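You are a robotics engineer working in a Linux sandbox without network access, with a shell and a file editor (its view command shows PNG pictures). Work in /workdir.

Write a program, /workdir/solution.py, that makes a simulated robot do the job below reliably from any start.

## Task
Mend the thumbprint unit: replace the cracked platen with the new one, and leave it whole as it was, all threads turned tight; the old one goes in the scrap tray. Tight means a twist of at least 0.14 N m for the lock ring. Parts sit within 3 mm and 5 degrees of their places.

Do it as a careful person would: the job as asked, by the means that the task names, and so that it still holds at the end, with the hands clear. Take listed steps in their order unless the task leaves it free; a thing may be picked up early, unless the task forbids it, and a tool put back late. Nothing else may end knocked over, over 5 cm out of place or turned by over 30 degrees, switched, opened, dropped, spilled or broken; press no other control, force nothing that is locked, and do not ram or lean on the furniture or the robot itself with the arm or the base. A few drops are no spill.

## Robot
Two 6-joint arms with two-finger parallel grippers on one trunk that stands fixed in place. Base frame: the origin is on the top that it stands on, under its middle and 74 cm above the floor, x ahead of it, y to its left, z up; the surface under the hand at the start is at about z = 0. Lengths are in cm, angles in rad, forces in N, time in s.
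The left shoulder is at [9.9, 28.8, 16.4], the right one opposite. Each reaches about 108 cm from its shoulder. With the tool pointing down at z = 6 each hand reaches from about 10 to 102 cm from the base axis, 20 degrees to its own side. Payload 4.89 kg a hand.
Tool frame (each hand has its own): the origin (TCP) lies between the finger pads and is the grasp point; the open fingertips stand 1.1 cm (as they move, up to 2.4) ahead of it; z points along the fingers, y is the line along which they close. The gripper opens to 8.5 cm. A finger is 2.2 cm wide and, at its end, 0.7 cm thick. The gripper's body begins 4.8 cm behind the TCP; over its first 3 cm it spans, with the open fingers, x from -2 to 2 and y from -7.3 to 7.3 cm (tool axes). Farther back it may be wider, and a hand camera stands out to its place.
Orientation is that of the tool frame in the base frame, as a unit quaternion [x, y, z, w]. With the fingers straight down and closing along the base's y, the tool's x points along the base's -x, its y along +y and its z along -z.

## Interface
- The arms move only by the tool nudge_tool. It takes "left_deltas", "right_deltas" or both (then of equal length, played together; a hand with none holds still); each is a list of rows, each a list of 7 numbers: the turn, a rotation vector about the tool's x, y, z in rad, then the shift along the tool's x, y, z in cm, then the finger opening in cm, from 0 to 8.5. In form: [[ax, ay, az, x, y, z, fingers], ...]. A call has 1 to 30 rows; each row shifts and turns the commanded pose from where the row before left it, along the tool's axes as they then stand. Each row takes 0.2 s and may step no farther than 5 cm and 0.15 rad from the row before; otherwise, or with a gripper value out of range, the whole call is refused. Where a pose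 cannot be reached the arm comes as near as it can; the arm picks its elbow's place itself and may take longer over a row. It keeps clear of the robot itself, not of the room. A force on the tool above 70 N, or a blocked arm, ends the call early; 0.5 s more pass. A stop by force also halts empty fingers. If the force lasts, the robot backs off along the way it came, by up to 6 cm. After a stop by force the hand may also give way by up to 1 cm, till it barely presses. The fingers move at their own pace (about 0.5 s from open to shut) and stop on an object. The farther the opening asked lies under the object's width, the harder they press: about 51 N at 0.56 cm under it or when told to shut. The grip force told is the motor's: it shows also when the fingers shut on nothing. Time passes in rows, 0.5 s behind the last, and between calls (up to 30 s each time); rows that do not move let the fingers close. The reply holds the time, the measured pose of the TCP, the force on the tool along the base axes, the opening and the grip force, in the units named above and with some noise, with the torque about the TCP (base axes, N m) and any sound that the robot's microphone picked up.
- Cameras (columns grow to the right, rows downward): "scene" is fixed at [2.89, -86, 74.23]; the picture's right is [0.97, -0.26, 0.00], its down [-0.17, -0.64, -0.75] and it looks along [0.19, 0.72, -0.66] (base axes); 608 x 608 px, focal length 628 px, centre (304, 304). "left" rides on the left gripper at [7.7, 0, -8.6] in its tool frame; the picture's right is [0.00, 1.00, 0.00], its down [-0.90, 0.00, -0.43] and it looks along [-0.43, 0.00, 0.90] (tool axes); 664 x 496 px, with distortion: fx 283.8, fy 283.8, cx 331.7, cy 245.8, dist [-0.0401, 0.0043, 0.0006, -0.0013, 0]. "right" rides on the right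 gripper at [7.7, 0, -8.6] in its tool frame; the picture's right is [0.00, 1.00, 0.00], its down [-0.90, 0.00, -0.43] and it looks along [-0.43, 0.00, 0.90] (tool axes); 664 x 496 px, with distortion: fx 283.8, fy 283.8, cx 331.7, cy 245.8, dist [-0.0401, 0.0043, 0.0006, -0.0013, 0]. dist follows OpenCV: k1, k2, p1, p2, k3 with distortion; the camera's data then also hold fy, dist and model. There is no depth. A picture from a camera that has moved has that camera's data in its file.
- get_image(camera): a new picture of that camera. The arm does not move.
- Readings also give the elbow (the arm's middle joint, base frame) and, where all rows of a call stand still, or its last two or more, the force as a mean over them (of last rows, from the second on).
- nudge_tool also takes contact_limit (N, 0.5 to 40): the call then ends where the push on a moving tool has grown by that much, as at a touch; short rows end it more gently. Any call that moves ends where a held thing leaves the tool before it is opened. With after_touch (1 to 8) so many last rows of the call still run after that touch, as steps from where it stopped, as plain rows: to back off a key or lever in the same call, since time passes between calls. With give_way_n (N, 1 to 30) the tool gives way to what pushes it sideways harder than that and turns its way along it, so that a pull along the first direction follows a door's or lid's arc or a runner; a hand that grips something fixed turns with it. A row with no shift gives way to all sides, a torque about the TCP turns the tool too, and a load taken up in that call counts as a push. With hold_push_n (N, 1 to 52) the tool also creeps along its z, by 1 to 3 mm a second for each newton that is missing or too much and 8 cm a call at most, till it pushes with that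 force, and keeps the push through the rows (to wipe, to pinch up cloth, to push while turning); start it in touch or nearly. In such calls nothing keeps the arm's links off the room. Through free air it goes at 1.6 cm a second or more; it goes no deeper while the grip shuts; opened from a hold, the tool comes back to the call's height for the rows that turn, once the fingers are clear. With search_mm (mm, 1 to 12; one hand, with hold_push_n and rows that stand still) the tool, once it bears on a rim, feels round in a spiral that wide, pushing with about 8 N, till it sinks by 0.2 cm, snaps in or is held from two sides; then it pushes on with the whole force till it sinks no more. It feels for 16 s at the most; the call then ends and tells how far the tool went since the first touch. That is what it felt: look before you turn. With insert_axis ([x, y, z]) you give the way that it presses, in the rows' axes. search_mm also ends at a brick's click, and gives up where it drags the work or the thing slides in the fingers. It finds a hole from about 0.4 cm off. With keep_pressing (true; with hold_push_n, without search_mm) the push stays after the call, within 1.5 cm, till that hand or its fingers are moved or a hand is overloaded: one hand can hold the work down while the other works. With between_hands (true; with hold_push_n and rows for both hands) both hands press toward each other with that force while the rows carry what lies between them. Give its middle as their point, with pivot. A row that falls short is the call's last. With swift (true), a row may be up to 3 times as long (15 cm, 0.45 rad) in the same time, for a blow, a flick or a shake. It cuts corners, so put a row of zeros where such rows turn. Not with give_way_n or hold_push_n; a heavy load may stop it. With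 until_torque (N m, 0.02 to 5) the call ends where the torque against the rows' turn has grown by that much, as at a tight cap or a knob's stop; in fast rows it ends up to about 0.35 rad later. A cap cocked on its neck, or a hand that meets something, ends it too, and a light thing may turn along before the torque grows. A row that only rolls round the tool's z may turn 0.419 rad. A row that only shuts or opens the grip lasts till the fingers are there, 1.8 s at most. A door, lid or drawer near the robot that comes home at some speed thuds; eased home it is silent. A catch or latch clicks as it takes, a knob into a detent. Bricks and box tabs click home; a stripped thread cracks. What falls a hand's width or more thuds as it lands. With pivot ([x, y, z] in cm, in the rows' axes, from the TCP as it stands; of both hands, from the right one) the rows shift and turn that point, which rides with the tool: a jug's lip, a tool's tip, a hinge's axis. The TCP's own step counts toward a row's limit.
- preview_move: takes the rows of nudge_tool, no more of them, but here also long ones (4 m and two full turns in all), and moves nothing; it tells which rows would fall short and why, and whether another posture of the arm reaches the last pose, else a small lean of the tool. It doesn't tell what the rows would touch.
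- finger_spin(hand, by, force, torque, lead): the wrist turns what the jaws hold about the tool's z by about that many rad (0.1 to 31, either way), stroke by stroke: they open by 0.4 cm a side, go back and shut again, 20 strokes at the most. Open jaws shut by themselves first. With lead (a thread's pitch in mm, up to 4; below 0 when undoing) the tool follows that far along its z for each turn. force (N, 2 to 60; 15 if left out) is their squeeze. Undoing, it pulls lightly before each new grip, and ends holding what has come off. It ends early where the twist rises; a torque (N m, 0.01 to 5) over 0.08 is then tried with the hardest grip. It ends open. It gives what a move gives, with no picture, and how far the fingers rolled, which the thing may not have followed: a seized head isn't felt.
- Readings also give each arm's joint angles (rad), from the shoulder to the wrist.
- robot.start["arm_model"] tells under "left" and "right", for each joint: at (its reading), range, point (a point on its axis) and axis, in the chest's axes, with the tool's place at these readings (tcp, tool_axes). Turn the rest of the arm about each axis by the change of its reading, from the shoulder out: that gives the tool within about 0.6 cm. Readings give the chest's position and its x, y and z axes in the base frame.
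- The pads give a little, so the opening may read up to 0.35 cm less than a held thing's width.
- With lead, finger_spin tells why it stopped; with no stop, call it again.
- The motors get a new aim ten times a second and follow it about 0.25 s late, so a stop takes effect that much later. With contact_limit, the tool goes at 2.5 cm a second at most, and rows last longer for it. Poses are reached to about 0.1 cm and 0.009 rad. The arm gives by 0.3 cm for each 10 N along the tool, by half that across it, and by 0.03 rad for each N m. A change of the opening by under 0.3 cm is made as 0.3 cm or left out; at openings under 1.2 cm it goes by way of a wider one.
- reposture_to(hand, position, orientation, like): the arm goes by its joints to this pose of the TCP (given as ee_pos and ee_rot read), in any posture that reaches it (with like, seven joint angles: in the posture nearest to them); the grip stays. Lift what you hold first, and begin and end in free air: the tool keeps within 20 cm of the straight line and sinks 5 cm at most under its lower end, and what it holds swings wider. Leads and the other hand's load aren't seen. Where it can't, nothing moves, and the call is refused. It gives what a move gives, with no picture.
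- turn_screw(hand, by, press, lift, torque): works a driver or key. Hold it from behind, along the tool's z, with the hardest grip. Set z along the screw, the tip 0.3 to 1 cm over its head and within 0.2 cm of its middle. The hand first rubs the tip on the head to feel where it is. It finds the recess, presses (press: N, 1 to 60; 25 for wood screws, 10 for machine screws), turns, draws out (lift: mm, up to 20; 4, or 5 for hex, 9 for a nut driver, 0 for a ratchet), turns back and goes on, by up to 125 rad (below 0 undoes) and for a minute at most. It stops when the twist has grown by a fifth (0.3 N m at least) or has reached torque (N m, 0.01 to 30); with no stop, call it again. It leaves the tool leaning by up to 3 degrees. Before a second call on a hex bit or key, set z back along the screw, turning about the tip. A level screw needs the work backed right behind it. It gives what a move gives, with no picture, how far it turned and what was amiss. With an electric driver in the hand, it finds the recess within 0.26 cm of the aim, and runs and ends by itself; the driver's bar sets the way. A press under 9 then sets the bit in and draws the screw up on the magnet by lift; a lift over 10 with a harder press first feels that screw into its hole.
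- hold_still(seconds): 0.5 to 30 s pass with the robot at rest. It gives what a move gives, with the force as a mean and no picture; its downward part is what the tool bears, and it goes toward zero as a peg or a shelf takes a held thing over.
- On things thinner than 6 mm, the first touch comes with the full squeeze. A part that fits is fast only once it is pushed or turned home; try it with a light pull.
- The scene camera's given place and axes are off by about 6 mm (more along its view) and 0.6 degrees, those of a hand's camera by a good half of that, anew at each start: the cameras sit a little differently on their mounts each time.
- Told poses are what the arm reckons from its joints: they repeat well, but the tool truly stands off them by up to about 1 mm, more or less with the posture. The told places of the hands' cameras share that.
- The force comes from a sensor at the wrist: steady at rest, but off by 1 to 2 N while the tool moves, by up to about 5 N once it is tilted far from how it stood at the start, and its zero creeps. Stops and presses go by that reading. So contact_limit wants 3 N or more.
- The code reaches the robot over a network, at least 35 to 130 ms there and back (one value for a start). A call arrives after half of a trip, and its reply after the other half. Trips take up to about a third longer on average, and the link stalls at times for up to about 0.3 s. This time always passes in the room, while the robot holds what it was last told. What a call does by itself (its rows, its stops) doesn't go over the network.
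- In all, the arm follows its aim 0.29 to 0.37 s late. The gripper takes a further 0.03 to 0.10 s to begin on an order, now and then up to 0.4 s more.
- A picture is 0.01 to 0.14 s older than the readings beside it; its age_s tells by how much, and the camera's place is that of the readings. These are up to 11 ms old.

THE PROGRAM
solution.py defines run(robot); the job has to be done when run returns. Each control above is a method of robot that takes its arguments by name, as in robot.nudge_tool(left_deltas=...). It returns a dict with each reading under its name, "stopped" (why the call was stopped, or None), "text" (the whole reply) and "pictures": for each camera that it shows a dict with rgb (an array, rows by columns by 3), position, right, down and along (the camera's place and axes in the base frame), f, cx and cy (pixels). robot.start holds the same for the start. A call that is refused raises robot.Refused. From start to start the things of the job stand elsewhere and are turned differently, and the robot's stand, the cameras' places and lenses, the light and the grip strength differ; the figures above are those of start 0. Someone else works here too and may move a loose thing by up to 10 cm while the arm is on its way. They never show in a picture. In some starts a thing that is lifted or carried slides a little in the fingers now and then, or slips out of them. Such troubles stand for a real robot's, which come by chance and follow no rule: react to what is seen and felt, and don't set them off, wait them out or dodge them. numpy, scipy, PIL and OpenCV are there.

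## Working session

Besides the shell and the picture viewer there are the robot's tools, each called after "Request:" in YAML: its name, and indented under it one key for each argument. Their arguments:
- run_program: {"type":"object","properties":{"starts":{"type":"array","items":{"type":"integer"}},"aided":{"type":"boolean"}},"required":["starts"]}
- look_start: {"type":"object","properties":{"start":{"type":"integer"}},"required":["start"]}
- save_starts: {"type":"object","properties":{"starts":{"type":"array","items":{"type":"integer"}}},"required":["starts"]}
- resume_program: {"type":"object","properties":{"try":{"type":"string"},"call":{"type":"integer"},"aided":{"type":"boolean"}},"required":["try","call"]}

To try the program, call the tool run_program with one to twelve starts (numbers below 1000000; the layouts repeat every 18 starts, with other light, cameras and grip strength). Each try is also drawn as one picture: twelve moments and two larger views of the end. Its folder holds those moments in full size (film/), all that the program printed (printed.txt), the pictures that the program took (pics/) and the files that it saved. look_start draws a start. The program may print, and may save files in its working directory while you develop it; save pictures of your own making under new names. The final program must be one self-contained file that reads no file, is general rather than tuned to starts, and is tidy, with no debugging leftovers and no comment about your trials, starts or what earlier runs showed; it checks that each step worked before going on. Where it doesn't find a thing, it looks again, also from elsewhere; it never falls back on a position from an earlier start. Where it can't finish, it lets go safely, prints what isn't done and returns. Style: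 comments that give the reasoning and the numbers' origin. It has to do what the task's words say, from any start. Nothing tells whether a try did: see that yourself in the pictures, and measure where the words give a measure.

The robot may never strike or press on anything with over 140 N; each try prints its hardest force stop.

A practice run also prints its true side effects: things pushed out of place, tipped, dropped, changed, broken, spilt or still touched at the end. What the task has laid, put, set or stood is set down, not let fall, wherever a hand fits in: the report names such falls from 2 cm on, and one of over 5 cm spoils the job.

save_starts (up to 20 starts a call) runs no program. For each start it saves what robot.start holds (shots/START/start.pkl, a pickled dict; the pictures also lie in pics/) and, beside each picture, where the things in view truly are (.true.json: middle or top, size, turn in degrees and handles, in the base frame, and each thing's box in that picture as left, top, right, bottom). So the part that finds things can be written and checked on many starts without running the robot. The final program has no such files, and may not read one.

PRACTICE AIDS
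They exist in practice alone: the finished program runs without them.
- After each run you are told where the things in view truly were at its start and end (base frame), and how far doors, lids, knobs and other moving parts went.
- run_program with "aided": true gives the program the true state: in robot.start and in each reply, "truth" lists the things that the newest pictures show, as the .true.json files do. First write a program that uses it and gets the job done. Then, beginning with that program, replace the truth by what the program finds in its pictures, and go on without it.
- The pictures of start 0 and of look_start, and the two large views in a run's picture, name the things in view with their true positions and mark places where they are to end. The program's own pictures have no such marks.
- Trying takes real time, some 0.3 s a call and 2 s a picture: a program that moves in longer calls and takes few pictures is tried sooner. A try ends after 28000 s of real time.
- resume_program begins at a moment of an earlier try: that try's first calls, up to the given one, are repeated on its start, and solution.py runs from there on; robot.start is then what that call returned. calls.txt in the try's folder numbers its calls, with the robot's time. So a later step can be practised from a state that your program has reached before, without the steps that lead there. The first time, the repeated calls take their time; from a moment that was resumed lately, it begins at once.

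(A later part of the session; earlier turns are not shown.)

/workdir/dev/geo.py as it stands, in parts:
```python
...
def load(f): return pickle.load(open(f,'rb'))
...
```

```bash
cd /workdir && ls dev runs runs/010_start0 && cat dev/lib2.py && cat dev/e7.py && cat dev/geo.py dev/mont.py
```

```text
dev:
e1.py
e2.py
e3.py
e4.py
e5.py
e6.py
e7.py
geo.py
lib.py
lib2.py
mont.py

runs:
002_start1
003_start0
004_start0
005_start1
006_start1
007_start1
008_start1
009_start1
010_start0
010_start1
010_start10
010_start11
010_start2
010_start3
010_start4
010_start5
010_start6
010_start7
010_start8
010_start9

runs/010_start0:
cal0.pkl
cal1.pkl
cal2.pkl
cal3.pkl
cal4.pkl
cal5.pkl
calls.txt
film
film.png
pics
plat.pkl
printed.txt
solution.py
survey_left.pkl
survey_right.pkl
survey_scene.pkl
import numpy as np, cv2, pickle
from scipy.spatial.transform import Rotation as Rot

def down(yaw=0.0, pitch=0.0):
    return Rot.from_euler('z', yaw).as_matrix() @ Rot.from_euler('y', -pitch).as_matrix() @ np.diag([-1., 1, -1])

class Bot:
    def __init__(s, robot):
        s.r = robot; s.last = robot.start
        s.grip = {h: min(8.5, s.last[h + '_finger_gap']) for h in ('left', 'right')}
        s.ang = {h: np.zeros(2) for h in ('left', 'right')}
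    def pose(s, h):
        return np.array(s.last[h + '_ee_pos'], float), Rot.from_quat(s.last[h + '_ee_rot']).as_matrix()
    def rows(s, h, p, ang, grip=None, step=4.0, turn=0.14):
        p0, R0 = s.pose(h); p = np.array(p, float); a0 = s.ang[h]; ang = np.array(ang, float)
        g = s.grip[h] if grip is None else grip
        n = max(1, int(np.ceil(max(np.linalg.norm(p - p0) / step, np.linalg.norm(ang - a0) / turn))))
        out = []; Rk = R0
        for k in range(1, n + 1):
            Rn = down(*(a0 + (ang - a0) * k / n))
            out.append([*map(float, Rot.from_matrix(Rk.T @ Rn).as_rotvec()), *map(float, Rk.T @ (p - p0) / n), float(g)])
            Rk = Rn
        return out
    def play(s, h, rows, **kw):
        for i in range(0, len(rows), 30):
            s.last = s.r.nudge_tool(**{h + '_deltas': rows[i:i + 30]}, **kw)
            s.grip[h] = rows[i:i + 30][-1][6]
            if s.last['stopped']: break
        return s.last
    def go(s, h, p, yaw=None, pitch=0, grip=None, step=4.0, **kw):
        ang = np.array([s.ang[h][0] if yaw is None else yaw, pitch])
        s.play(h, s.rows(h, p, ang, grip, step, 0.13), **kw); s.ang[h] = ang
    def settle(s, h, p, tol=0.03):
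        for k in range(5):
            if np.linalg.norm(s.pose(h)[0] - p) < tol: break
            s.go(h, p)
        print('settle', k, np.round(s.pose(h)[0] - p, 2))
    def fingers(s, h, g):
        return s.play(h, [[0, 0, 0, 0, 0, 0, g]])
    def show(s, h, tag=''):
        l = s.last
        print(tag, 't', l['time'], l[h + '_ee_pos'], l[h + '_ee_rot'], 'F', l[h + '_force'], 'M', l[h + '_moment'], 'gap', l[h + '_finger_gap'], l[h + '_finger_force'], (l['stopped'] or '')[:40])
    def snap(s, cam, name):
        got = s.r.get_image(camera=cam)
        pic = dict(got['pictures'][cam])
        pic['truth'] = got.get('truth'); s.seen = got
        pic['reply'] = {k: v for k, v in s.last.items() if k != 'pictures'}; pic['cam'] = cam
        pickle.dump(pic, open(f'{name}.pkl', 'wb'))
        return pic
    def truth(s, name):
        for t in s.seen.get('truth', []):
            if t['name'] == name: return t
def run(robot):
    b = Bot(robot)
    for h in ('right', 'left'):
        p = b.pose(h)[0]; b.go(h, [p[0], p[1], 36])
    order = ('left', 'right') if b.pose('left')[0][1] + b.pose('right')[0][1] < 0 else ('right', 'left')
    for h in order:
        b.go(h, [26, 17 if h == 'left' else -15, 34]); b.show(h)
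    things = {}
    for h in ('left', 'right', 'scene'):
        b.snap(h, 'survey_' + h)
        for t in b.seen['truth']: things[t['name']] = t
    u = np.array(things['thumbprint unit']['centre']); yaw = things['thumbprint unit']['yaw']
    h, o, s = ('right', 'left', 1) if u[1] < 10 else ('left', 'right', -1)
    b.go(o, [36, 32 * s, 36])
    h0 = np.radians((yaw * s - 15) % 90 + 15) * s
    b.go(h, [u[0], u[1], 30], h0 - 1.57 * s)
    k = 0
    for z, d in ((19, -1), (12, -1), (12, 0), (12, 1), (19, 1), (19, 0)):
        b.go(h, [u[0], u[1], z], h0 + d * s * 1.571); b.play(h, [[0, 0, 0, 0, 0, 0, 8.5]]); b.show(h); b.snap(h, f'cal{k}'); k += 1
        t = b.truth('thumbprint unit'); print(t['centre'], t['yaw'])
    u = np.array(t['centre'])
    if 'platen' in things:
        p = np.array(things['platen']['centre'])
        b.go(h, [p[0] + 2, p[1] + 2 * s, 20], 0.3 * s); b.show(h); b.snap(h, 'plat'); print(things['platen']['centre'], b.truth('platen'))
import numpy as np, cv2, pickle
def K(p): return np.array([[p['f'],0,p['cx']],[0,p.get('fy',p['f']),p['cy']],[0,0,1.]])
def axes(p): return np.array([p['right'],p['down'],p['along']],float)
def ray(p,uv):
    uv=np.array(uv,float).reshape(-1,1,2)
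    n=cv2.undistortPoints(uv,K(p),np.array(p.get('dist',np.zeros(5)),float)).reshape(-1,2)
    d=np.c_[n,np.ones(len(n))]@axes(p); return d/np.linalg.norm(d,axis=1)[:,None]
def onz(p,uv,z):
    d=ray(p,uv); return p['position']+d*((z-p['position'][2])/d[:,2])[:,None]
def proj(p,P):
    c=(np.array(P,float).reshape(-1,3)-p['position'])@axes(p).T
    return cv2.projectPoints(c,np.zeros(3),np.zeros(3),K(p),np.array(p.get('dist',np.zeros(5)),float))[0].reshape(-1,2)
def tri(obs):
    A=np.zeros((3,3));b=np.zeros(3)
    for p,uv in obs:
        d=ray(p,uv)[0];M=np.eye(3)-np.outer(d,d);A+=M;b+=M@p['position']
    X=np.linalg.solve(A,b)
    return X.round(2),[np.round(proj(p,X)[0]-uv,1) for p,uv in obs]
def load(f): return pickle.load(open(f,'rb'))
def scene(i): return load(f'/workdir/shots/{i}/start.pkl')['pictures']['scene']
import sys, cv2, numpy as np
# usage: mont.py out cols scale [crop x0,y0,x1,y1|-] files...
out, cols, sc, crop = sys.argv[1], int(sys.argv[2]), float(sys.argv[3]), sys.argv[4]
ims = []
for f in sys.argv[5:]:
    im = cv2.imread(f)
    if crop != '-':
        x0, y0, x1, y1 = map(int, crop.split(',')); im = im[y0:y1, x0:x1]
    im = cv2.resize(im, None, fx=sc, fy=sc, interpolation=cv2.INTER_CUBIC if sc > 1 else cv2.INTER_AREA)
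    cv2.putText(im, '/'.join(f.split('/')[-2:])[-40:], (4, 14), 0, 0.45, (0, 255, 255), 1)
    ims.append(im)
h = max(i.shape[0] for i in ims); w = max(i.shape[1] for i in ims)
rows = -(-len(ims) // cols)
M = np.zeros((rows * h, cols * w, 3), np.uint8)
for k, im in enumerate(ims):
    M[k // cols * h:k // cols * h + im.shape[0], k % cols * w:k % cols * w + im.shape[1]] = im
cv2.imwrite(out, M)
```

```bash
cd /workdir && cat dev/e5.py dev/e6.py; cat shots/0/pics/*scene*.true.json 2>/dev/null | head -120; ls shots/0 shots/0/pics
```

```text
def run(robot):
    b = Bot(robot)
    h = 'right'
    u = np.array([23.7, -4.75, 0]); R = down(np.radians(59))
    def at(p, z, **k): b.go(h, [p[0], p[1], z], R, **k)
    def tr(*names): print('   TRUTH', [(t['name'], t.get('centre'), t['yaw'], t.get('tilt'), t.get('foot_top_z')) for t in b.seen['truth'] if t['name'] in names])
    for p, RR in (([14, -23, 3], R), ([2, 0, 5], R), ([10, 0, 3], down(0)), ([-3, 0, 25], down(1.57)), ([52, 18, 27], down(0)), ([30, 0, -5], R)):
        rows = b.rows(h, p, RR)
        got = robot.preview_move(right_deltas=rows); print(p, len(rows), {k: v for k, v in got.items() if k not in ('truth',)})
    at(u, 9.9, grip=5); at(u, 9.9)
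    b.fingers(h, 3.28); b.show(h, 'seal grip')
    at(u, 11, step=0.1); b.show(h); at(u, 14, step=1); b.snap(h, 'b_seal'); tr('platen seal', 'cracked platen')
    b.fingers(h, 0); b.show(h, 'hard')
    M = np.array([33, 3, 22.])
    at(u, 22); R = down(np.radians(90)); at(M, 22); R = down(np.radians(90), np.radians(45)); at(M, 22); at(M, 22); b.show(h)
    b.snap(h, 'c_seal'); tr('platen seal', 'cracked platen')
    p, Rr = b.pose(h)
    L = down(np.radians(-90), np.radians(45))
    g = p + Rr[:, 2] * (2.36 + 0.25 + 0.35 + 1.1) - L[:, 2] * 1.2
    b.go('left', [40, 22, 32], down(np.radians(-45)))
    b.go('left', g - L[:, 2] * 8, L, grip=5); b.show('left'); b.snap('left', 'd_left')
    b.go('left', g - L[:, 2] * 3, L); b.snap('left', 'e_left')
    b.go('left', g, L, step=0.5); b.go('left', g, L); b.show('left'); b.snap('left', 'f_left'); b.snap('right', 'g_right'); b.snap('scene', 'h_scene')
    b.fingers('left', 0); b.show('left'); b.show(h)
    for k in range(14):
        b.play(h, [[0, 0, 0, 0, 0, -0.1, 0]]); print('pull', np.round(Rr.T @ (b.pose(h)[0] - p), 2), np.round(Rr.T @ b.last['right_force'], 1), np.round(Rr.T @ b.last['left_force'], 1))
    b.play(h, [[0, 0, 0, 0, 0, -1, 0]] * 4); b.snap(h, 'i_right'); tr('platen seal', 'cracked platen'); b.snap('left', 'j_left')
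    T = np.array([27, 19, 0]); L = down(np.radians(-90))
    b.go('left', [30, 19, 22], L); b.go('left', [27, 19, 6], L); b.go('left', [27, 19, 2], L, step=0.2, contact_limit=4); b.show('left'); b.snap('left', 'k_left')
    b.fingers('left', 4); b.go('left', [27, 19, 12], L); b.snap('left', 'l_left'); tr('cracked platen')
    b.go('left', [35, 35, 30], down(0))
    R = down(np.radians(59)); at([33, -5], 22); S = [34, -5]
    at(S, 4); at(S, 1.5, step=0.1, contact_limit=3); b.show(h, 'down')
    b.fingers(h, 5); at(S, 7); b.snap(h, 'm_seal'); tr('platen seal'); at(S, 15)
def run(robot):
    b = Bot(robot)
    h = 'right'
    u = np.array([23.68, -4.72, 0]); R = down(np.radians(59))
    def at(p, z, **k): b.go(h, [p[0], p[1], z], R, **k)
    def tr(*names): print('   TRUTH', [(t['name'], t.get('centre'), t['yaw'], t.get('tilt'), t.get('foot_top_z')) for t in b.seen['truth'] if t['name'] in names])
    def steps(g, n=6, d=0.1, tag='step'):
        for k in range(n):
            b.play(h, [[0, 0, 0, 0, 0, d, g]]); b.show(h, tag)
    S = [34.1, -5.2]
    P = [35.2, -17.4]
    at(P, 15); at(P, 3.6, grip=5); at(P, 3.6); b.fingers(h, 0); b.show(h, 'new grip')
    at(P, 15); at(u, 15); at(u, 10.5); at(u, 10.5)
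    at(u, 8.5, step=0.1, contact_limit=4); b.show(h, 'in')
    b.play(h, [[0, 0, 0, 0, 0, 0, 0]] * 5, hold_push_n=25); b.show(h, 'pushed')
    steps(0, 7, -0.2, 'pull')
    at(u, 8.5, step=0.1, contact_limit=4); b.show(h, 'in')
    b.fingers(h, 5); at(u, 12); b.snap(h, 'l_new'); tr('platen', 'thumbprint unit')
    R = down(np.radians(-20))
    at(u, 14); at(S, 14); at(S, 2.55); at(S, 2.55); b.fingers(h, 0); b.show(h, 'seal grip'); b.snap(h, 'l_seal')
    at(S, 14); R = down(np.radians(59)); at(u, 14); at(u, 11.6); at(u, 11.6); b.snap(h, 'm_seal'); tr('platen', 'platen seal')
    steps(0, 12, 0.2, 'seal')
    b.play(h, [[0, 0, 0, 0, 0, 0, 0]] * 5, hold_push_n=20); b.show(h, 'pushed')
    b.snap(h, 'm_seal2'); tr('platen', 'platen seal')
    b.fingers(h, 5); at(u, 12); b.snap(h, 'n_seal'); tr('platen', 'platen seal', 'thumbprint unit')
    G = [16, -15]
    at(u, 14, grip=6.5); at(G, 14); at(G, 3.0); at(G, 3.0); b.fingers(h, 0); b.show(h, 'ring grip')
    at(G, 14); R = down(np.radians(100)); at(u, 14); at(u, 12.3); at(u, 12.3); b.snap(h, 'o_ring')
    at(u, 10, step=0.2, contact_limit=4)
    at(u, 8.5, step=0.1, contact_limit=4); b.show(h, 'on'); b.snap(h, 'p_ring'); tr('lock ring')
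    b.play(h, [[0, 0, 0, 0, 0, 0, 0]] * 3, hold_push_n=5); b.show(h, 'pushed')
    for k in range(18):
        rows = [[0, 0, 0.15, 0, 0, 0.15 * 0.15 / 6.283, 0]] * 10
        b.play(h, rows, until_torque=0.2); b.show(h, 'turned')
        stop = b.last['stopped']
        if k < 3 or stop: b.snap(h, f'q_{k}'); tr('lock ring', 'thumbprint unit')
        if stop: break
        z = b.pose(h)[0][2]
        b.fingers(h, 6); at(u, z); at(u, z); b.fingers(h, 0); b.show(h, 'grip')
    for k in range(8):
        b.play(h, [[0, 0, 0.02, 0, 0, 0, 0]] + [[0, 0, 0, 0, 0, 0, 0]] * 2); b.show(h, 'tight')
        if abs(b.last[h + '_moment'][2]) > 0.4: break
    b.snap(h, f'r'); tr('lock ring', 'thumbprint unit')
    b.fingers(h, 7.5); R = down(np.radians(59)); at(u, 14)
    C = [24, -22]
    at(C, 14); at(C, 3.3); at(C, 3.3); b.fingers(h, 0); at(C, 14); at(u, 14); at(u, 12.5); at(u, 12.5); b.snap(h, 's')
    at(u, 9.4, step=0.2, contact_limit=4); b.show(h, 'guide')
    steps(0, 9, 0.2, 'guide')
    b.play(h, [[0, 0, 0, 0, 0, 0, 0]] * 5, hold_push_n=20); b.show(h, 'pushed')
    steps(0, 8, -0.2, 'pull')
    b.play(h, [[0, 0, 0, 0, 0, 0, 0]] * 5, hold_push_n=20); b.show(h, 'pushed')
    b.fingers(h, 7.5); at(u, 14); b.snap(h, 't'); tr('lock ring', 'thumbprint unit', 'finger guide', 'platen')
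{"time_s": 0.0, "things": [{"name": "thumbprint unit", "centre": [15.6, 0.4, 3.2], "size": [13.0, 12.0, 6.3], "yaw": -126.0, "tilt": 0, "foot_top_z": [0.0, 6.3], "box": [232, 264, 304, 324]}, {"name": "platen", "centre": [24.9, -15.1, 1.6], "size": [2.8, 2.8, 3.2], "yaw": -26.0, "tilt": 0, "foot_top_z": [0.0, 3.2], "box": [325, 326, 342, 350]}, {"name": "finger guide", "centre": [15.6, 0.4, 6.9], "size": [5.5, 5.5, 3.8], "yaw": -126.0, "tilt": 0, "foot_top_z": [5.0, 8.9], "box": [237, 244, 279, 286]}, {"name": "cracked platen", "centre": [15.6, 0.4, 7.1], "size": [2.8, 2.8, 3.2], "yaw": -126.0, "tilt": 0, "foot_top_z": [5.5, 8.7], "box": [251, 253, 264, 261]}, {"name": "scrap tray", "top": [22.0, 29.0, 0.4], "size": [12.0, 9.0], "yaw": -90.0}, {"name": "leaflet", "centre": [50.8, -33.1, 13.3], "size": [42.0, 19.3, 26.5], "yaw": -89.0, "tilt": 0, "foot_top_z": [0.0, 26.5], "box": [417, 170, 608, 532]}]}shots/0:
pics
start.pkl

shots/0/pics:
000_left.json
000_left.png
000_left.true.json
000_right.json
000_right.png
000_right.true.json
000_scene.json
000_scene.png
000_scene.true.json
```

```bash
cd /workdir && cat > dev/pm.py <<'E'
import sys, cv2, numpy as np, pickle
# usage: pm.py out cols scale crop files.pkl...
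out, cols, sc, crop = sys.argv[1], int(sys.argv[2]), float(sys.argv[3]), sys.argv[4]
ims = []
for f in sys.argv[5:]:
    im = pickle.load(open(f,'rb'))['rgb'][..., ::-1].copy()
    if crop != '-':
        x0, y0, x1, y1 = map(int, crop.split(',')); im = im[y0:y1, x0:x1]
    im = cv2.resize(im, None, fx=sc, fy=sc, interpolation=cv2.INTER_CUBIC if sc > 1 else cv2.INTER_AREA)
    cv2.putText(im, '/'.join(f.split('/')[-2:])[-40:], (4, 14), 0, 0.45, (0, 0, 255), 1)
    ims.append(im)
h = max(i.shape[0] for i in ims); w = max(i.shape[1] for i in ims)
rows = -(-len(ims) // cols)
M = np.zeros((rows * h, cols * w, 3), np.uint8)
for k, im in enumerate(ims):
    M[k // cols * h:k // cols * h + im.shape[0], k % cols * w:k % cols * w + im.shape[1]] = im
cv2.imwrite(out, M)
E
python3 dev/pm.py /tmp/a.png 4 0.7 - $(for i in 0 1 2 3 4 5; do echo runs/010_start$i/survey_left.pkl runs/010_start$i/survey_right.pkl; done)
python3 dev/pm.py /tmp/b.png 4 0.7 - $(for i in 6 7 8 9 10 11; do echo runs/010_start$i/survey_left.pkl runs/010_start$i/survey_right.pkl; done)
```

```text
(no output)
```

View /tmp/a.png

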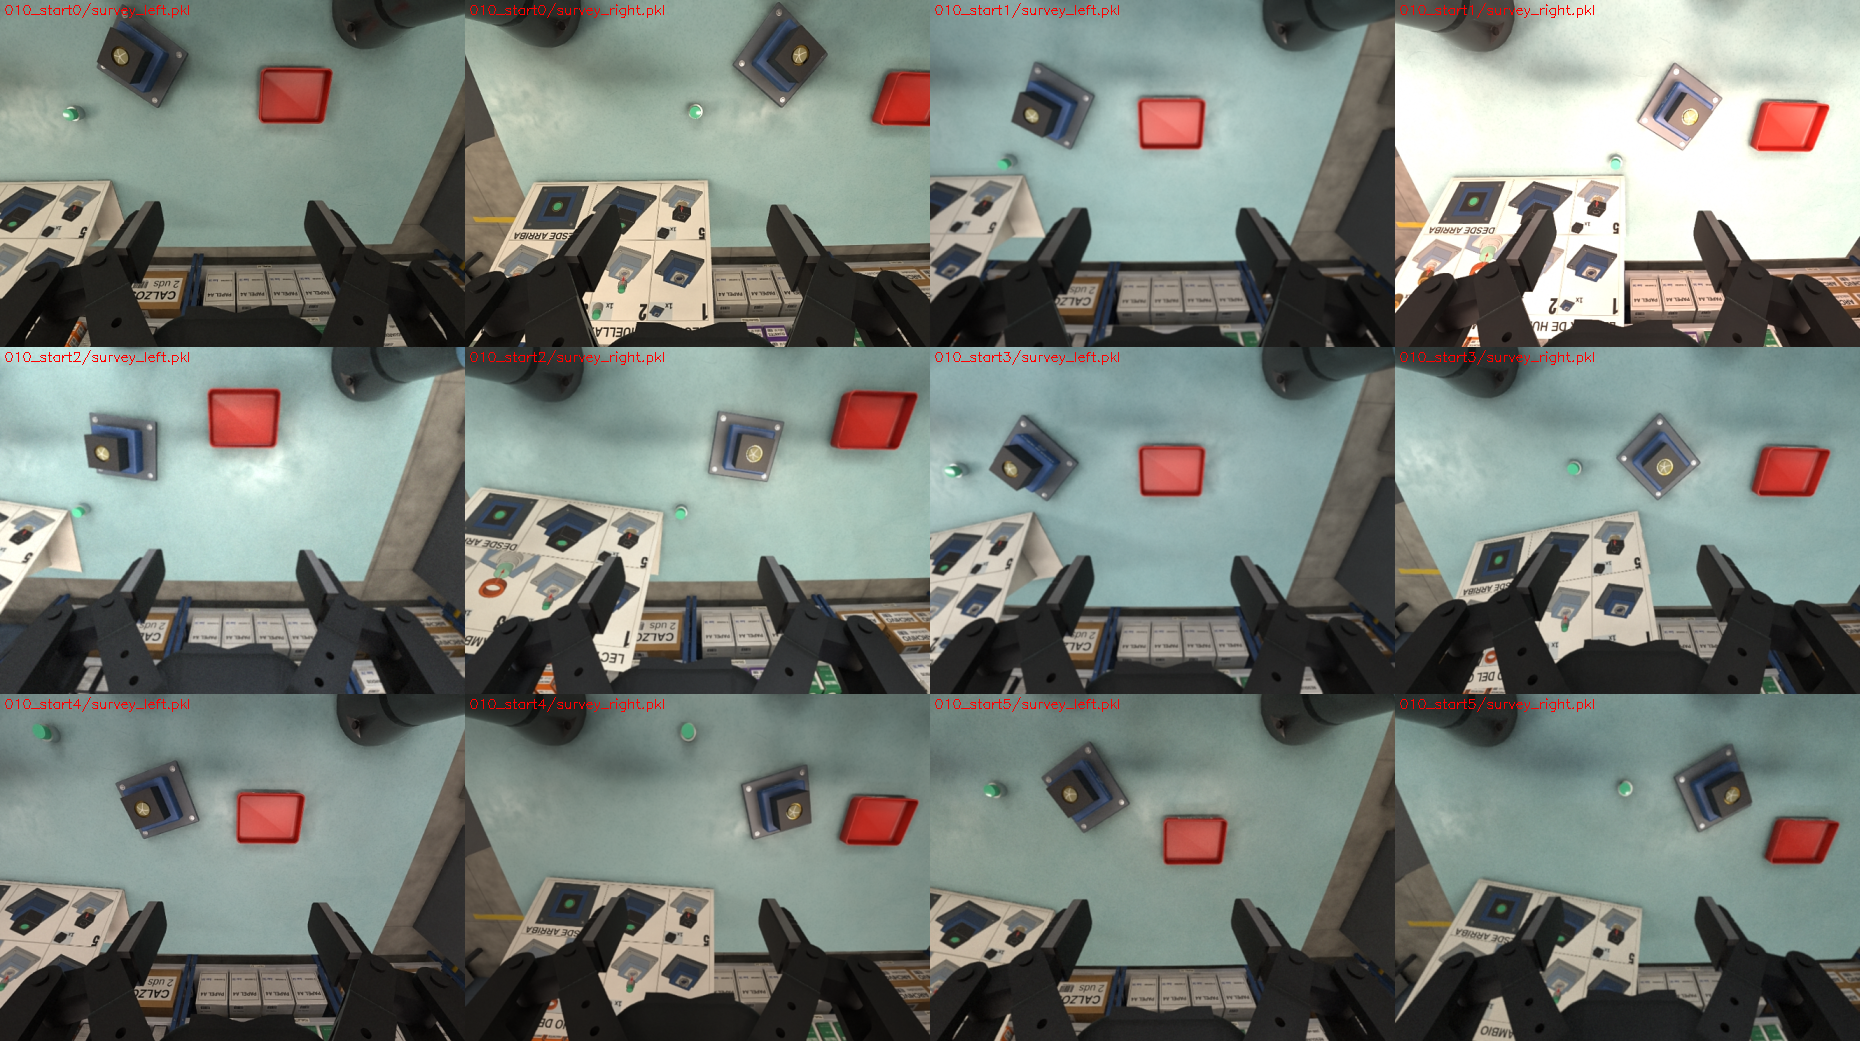

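View /tmp/b.png

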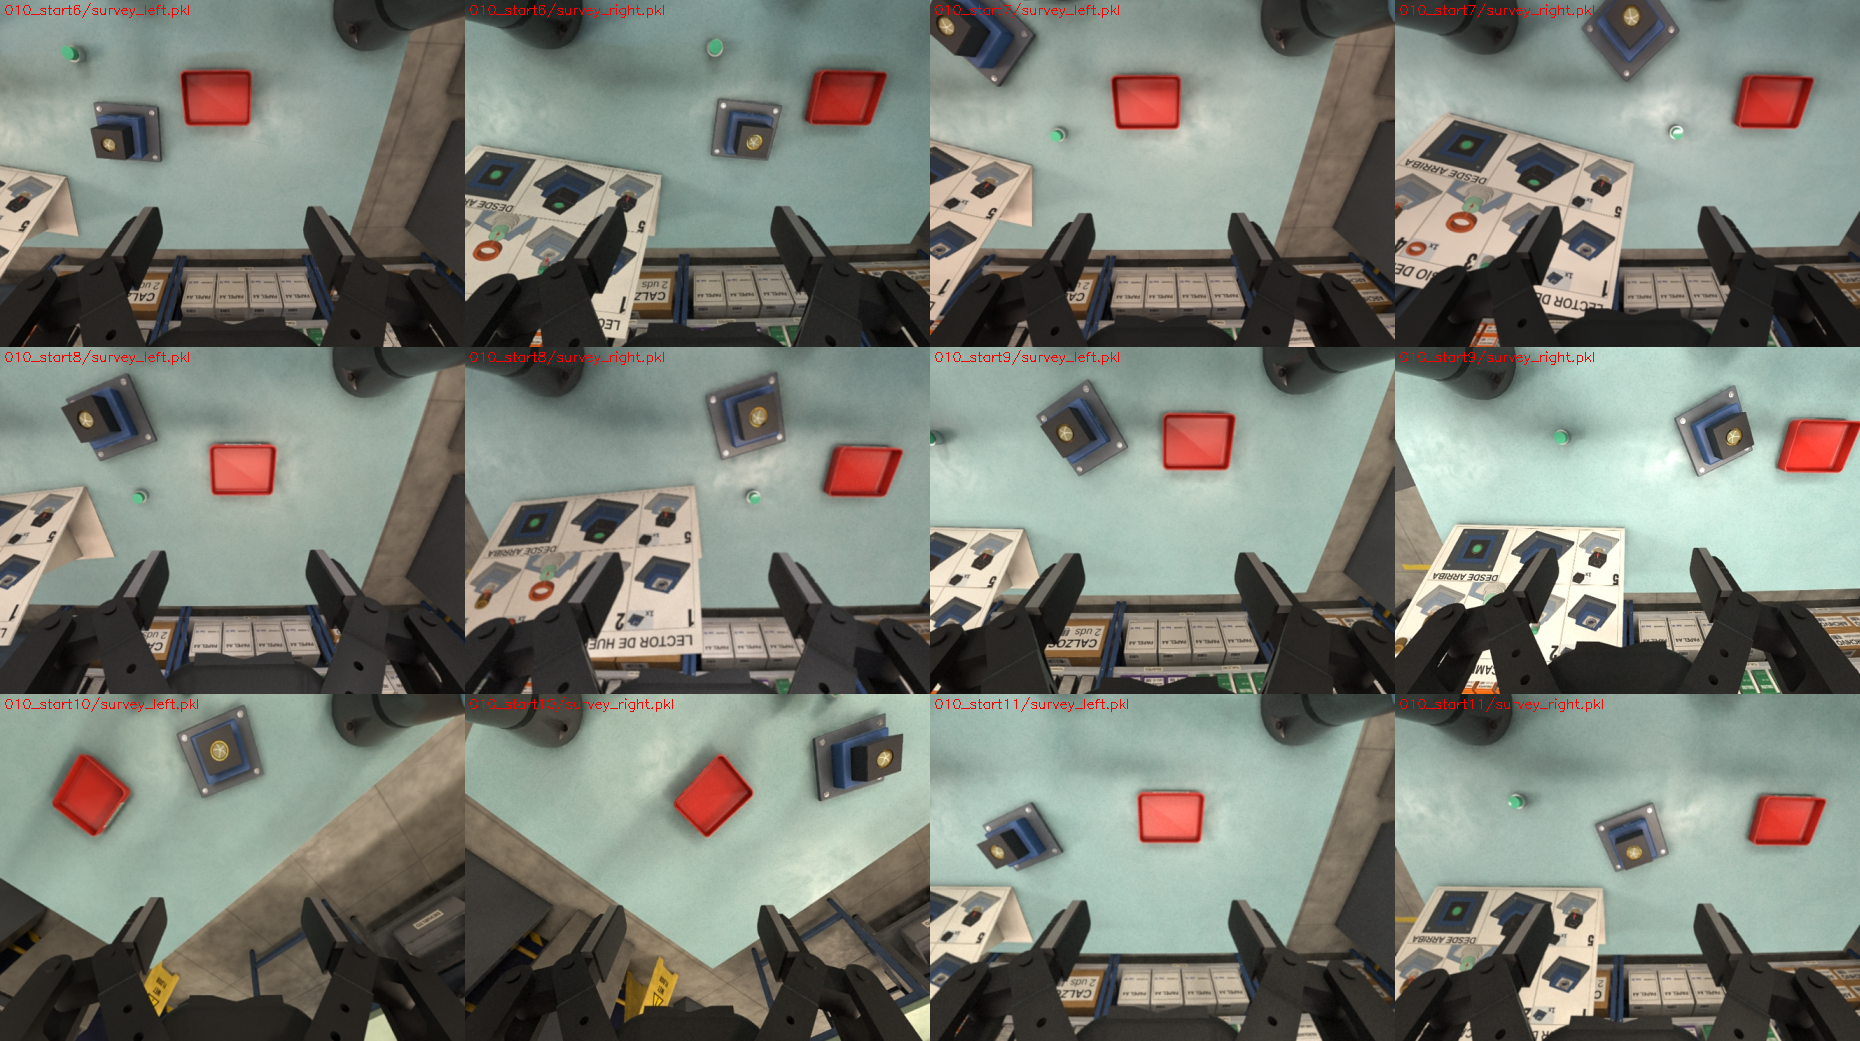

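```bash
cd /workdir && python3 dev/pm.py /tmp/a.png 4 0.7 - $(for i in 0 2 5; do for k in cal0 cal1 cal2 plat; do echo runs/010_start$i/$k.pkl; done; done)
python3 dev/pm.py /tmp/b.png 4 1.3 160,60,510,400 $(for i in 0 1 2 3 4 5 6 7 8 9 10 11; do echo runs/010_start$i/cal2.pkl; done)
```

```text
(no output)
```

View /tmp/a.png

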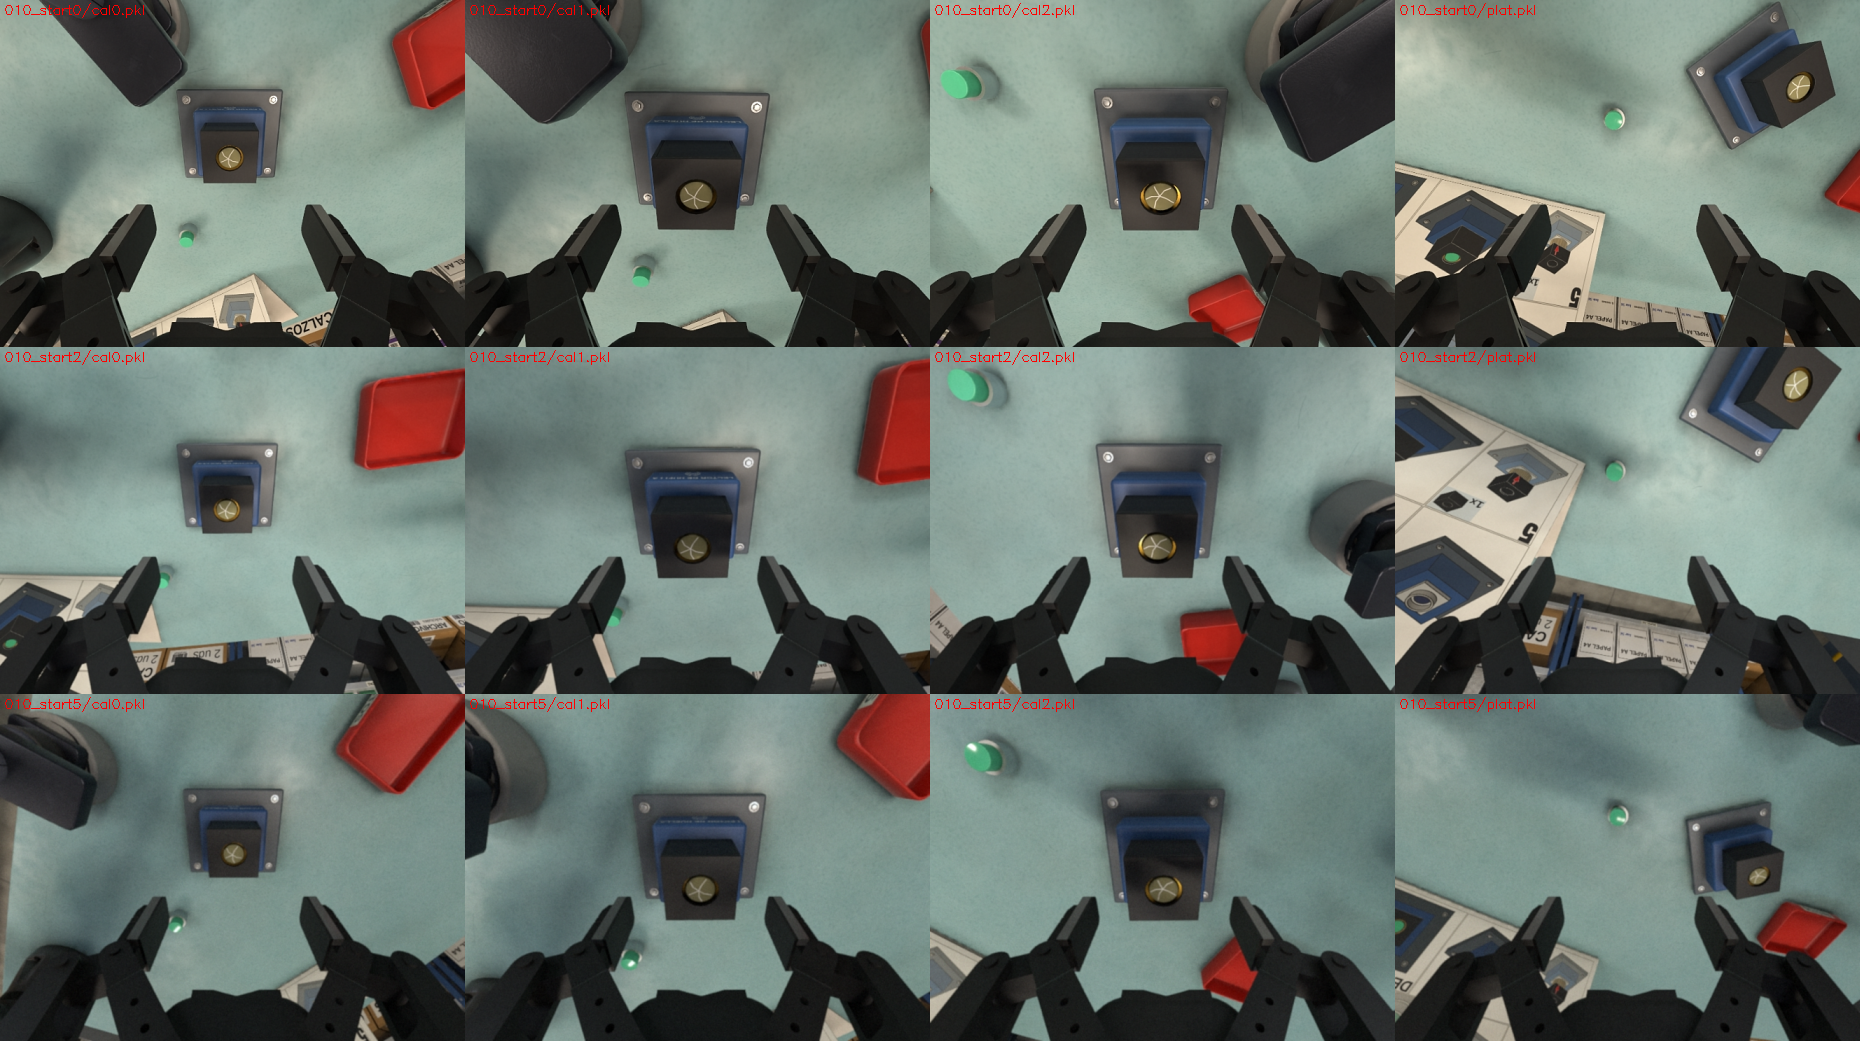

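View /tmp/b.png

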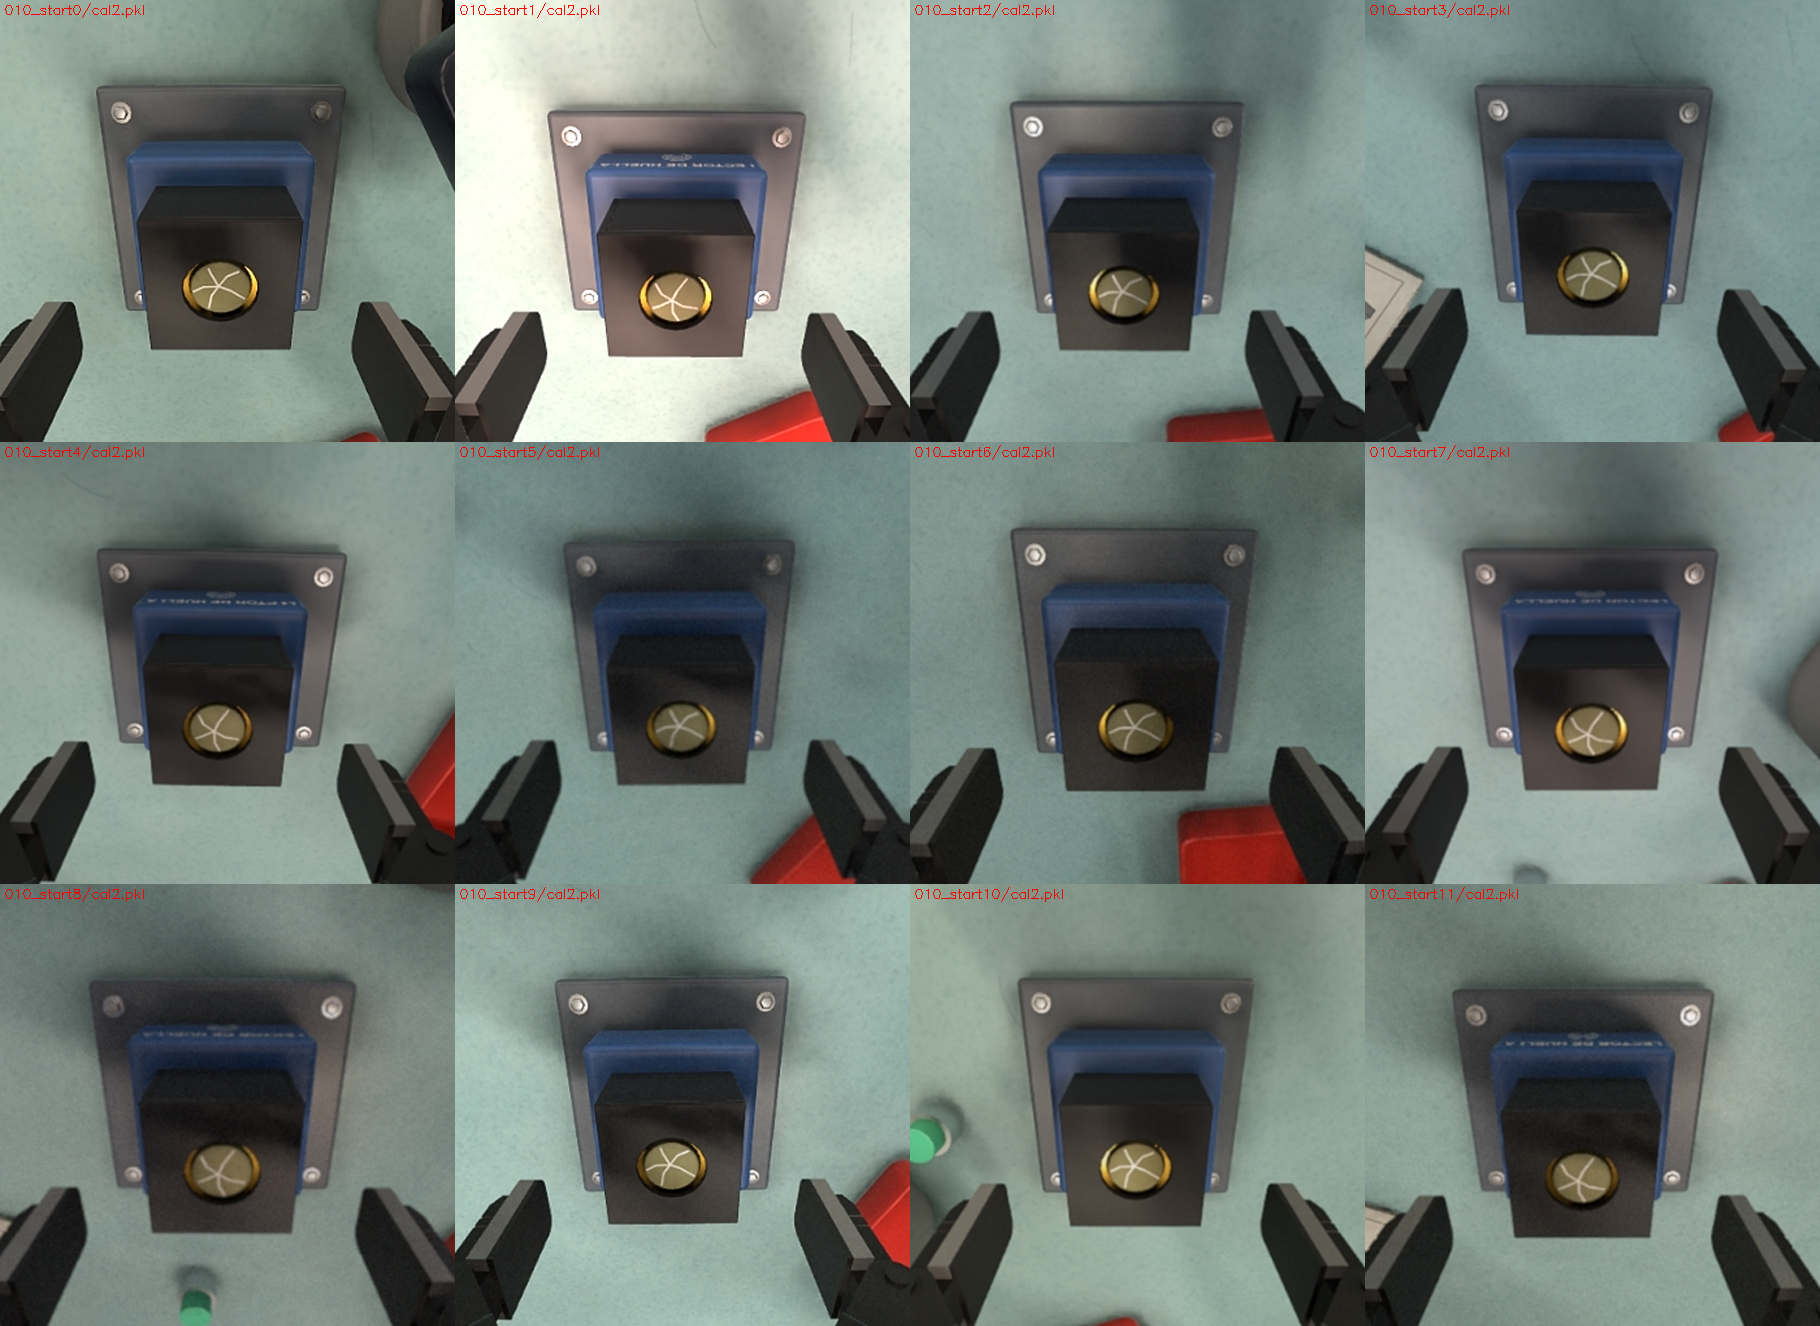

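```bash
cd /workdir && ls runs/00[5-9]_start1/*.pkl | tr '\n' ' '; python3 dev/pm.py /tmp/a.png 5 1.05 160,60,510,440 $(ls runs/005_start1/*.pkl runs/006_start1/*.pkl runs/007_start1/*.pkl | head -25)
```

```text
runs/005_start1/guide0.pkl runs/005_start1/guide1.pkl runs/005_start1/guide2.pkl runs/005_start1/guide3.pkl runs/005_start1/guide4.pkl runs/005_start1/ring0.pkl runs/005_start1/ring1.pkl runs/005_start1/ring2.pkl runs/005_start1/spin0.pkl runs/005_start1/spin1.pkl runs/005_start1/spin2.pkl runs/005_start1/spin3.pkl runs/005_start1/spin4.pkl runs/005_start1/spin5.pkl runs/006_start1/off0.pkl runs/006_start1/off1.pkl runs/006_start1/off2.pkl runs/006_start1/seal0.pkl runs/006_start1/seal1.pkl runs/006_start1/seal2.pkl runs/007_start1/a_seal.pkl runs/007_start1/b_seal.pkl runs/007_start1/c_seal.pkl runs/007_start1/d_old.pkl runs/007_start1/e_old.pkl runs/007_start1/f_old.pkl runs/007_start1/g_tray.pkl runs/007_start1/h_tray.pkl runs/007_start1/i_neck.pkl runs/007_start1/j_new.pkl runs/007_start1/k_new.pkl runs/007_start1/l_new.pkl runs/007_start1/m_seal.pkl runs/007_start1/n_seal.pkl runs/007_start1/o_ring.pkl runs/007_start1/p_ring.pkl runs/008_start1/b_seal.pkl runs/008_start1/c_seal.pkl runs/008_start1/d_left.pkl runs/008_start1/e_left.pkl runs/008_start1/f_left.pkl runs/008_start1/g_right.pkl runs/008_start1/h_scene.pkl runs/008_start1/i_right.pkl runs/008_start1/j_left.pkl runs/008_start1/k_left.pkl runs/008_start1/l_left.pkl runs/008_start1/m_seal.pkl runs/009_start1/l_new.pkl runs/009_start1/l_seal.pkl runs/009_start1/m_seal.pkl runs/009_start1/m_seal2.pkl runs/009_start1/n_seal.pkl runs/009_start1/o_ring.pkl runs/009_start1/p_ring.pkl runs/009_start1/q_0.pkl runs/009_start1/q_1.pkl runs/009_start1/q_13.pkl runs/009_start1/q_2.pkl runs/009_start1/r.pkl runs/009_start1/s.pkl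 runs/009_start1/t.pkl 
```

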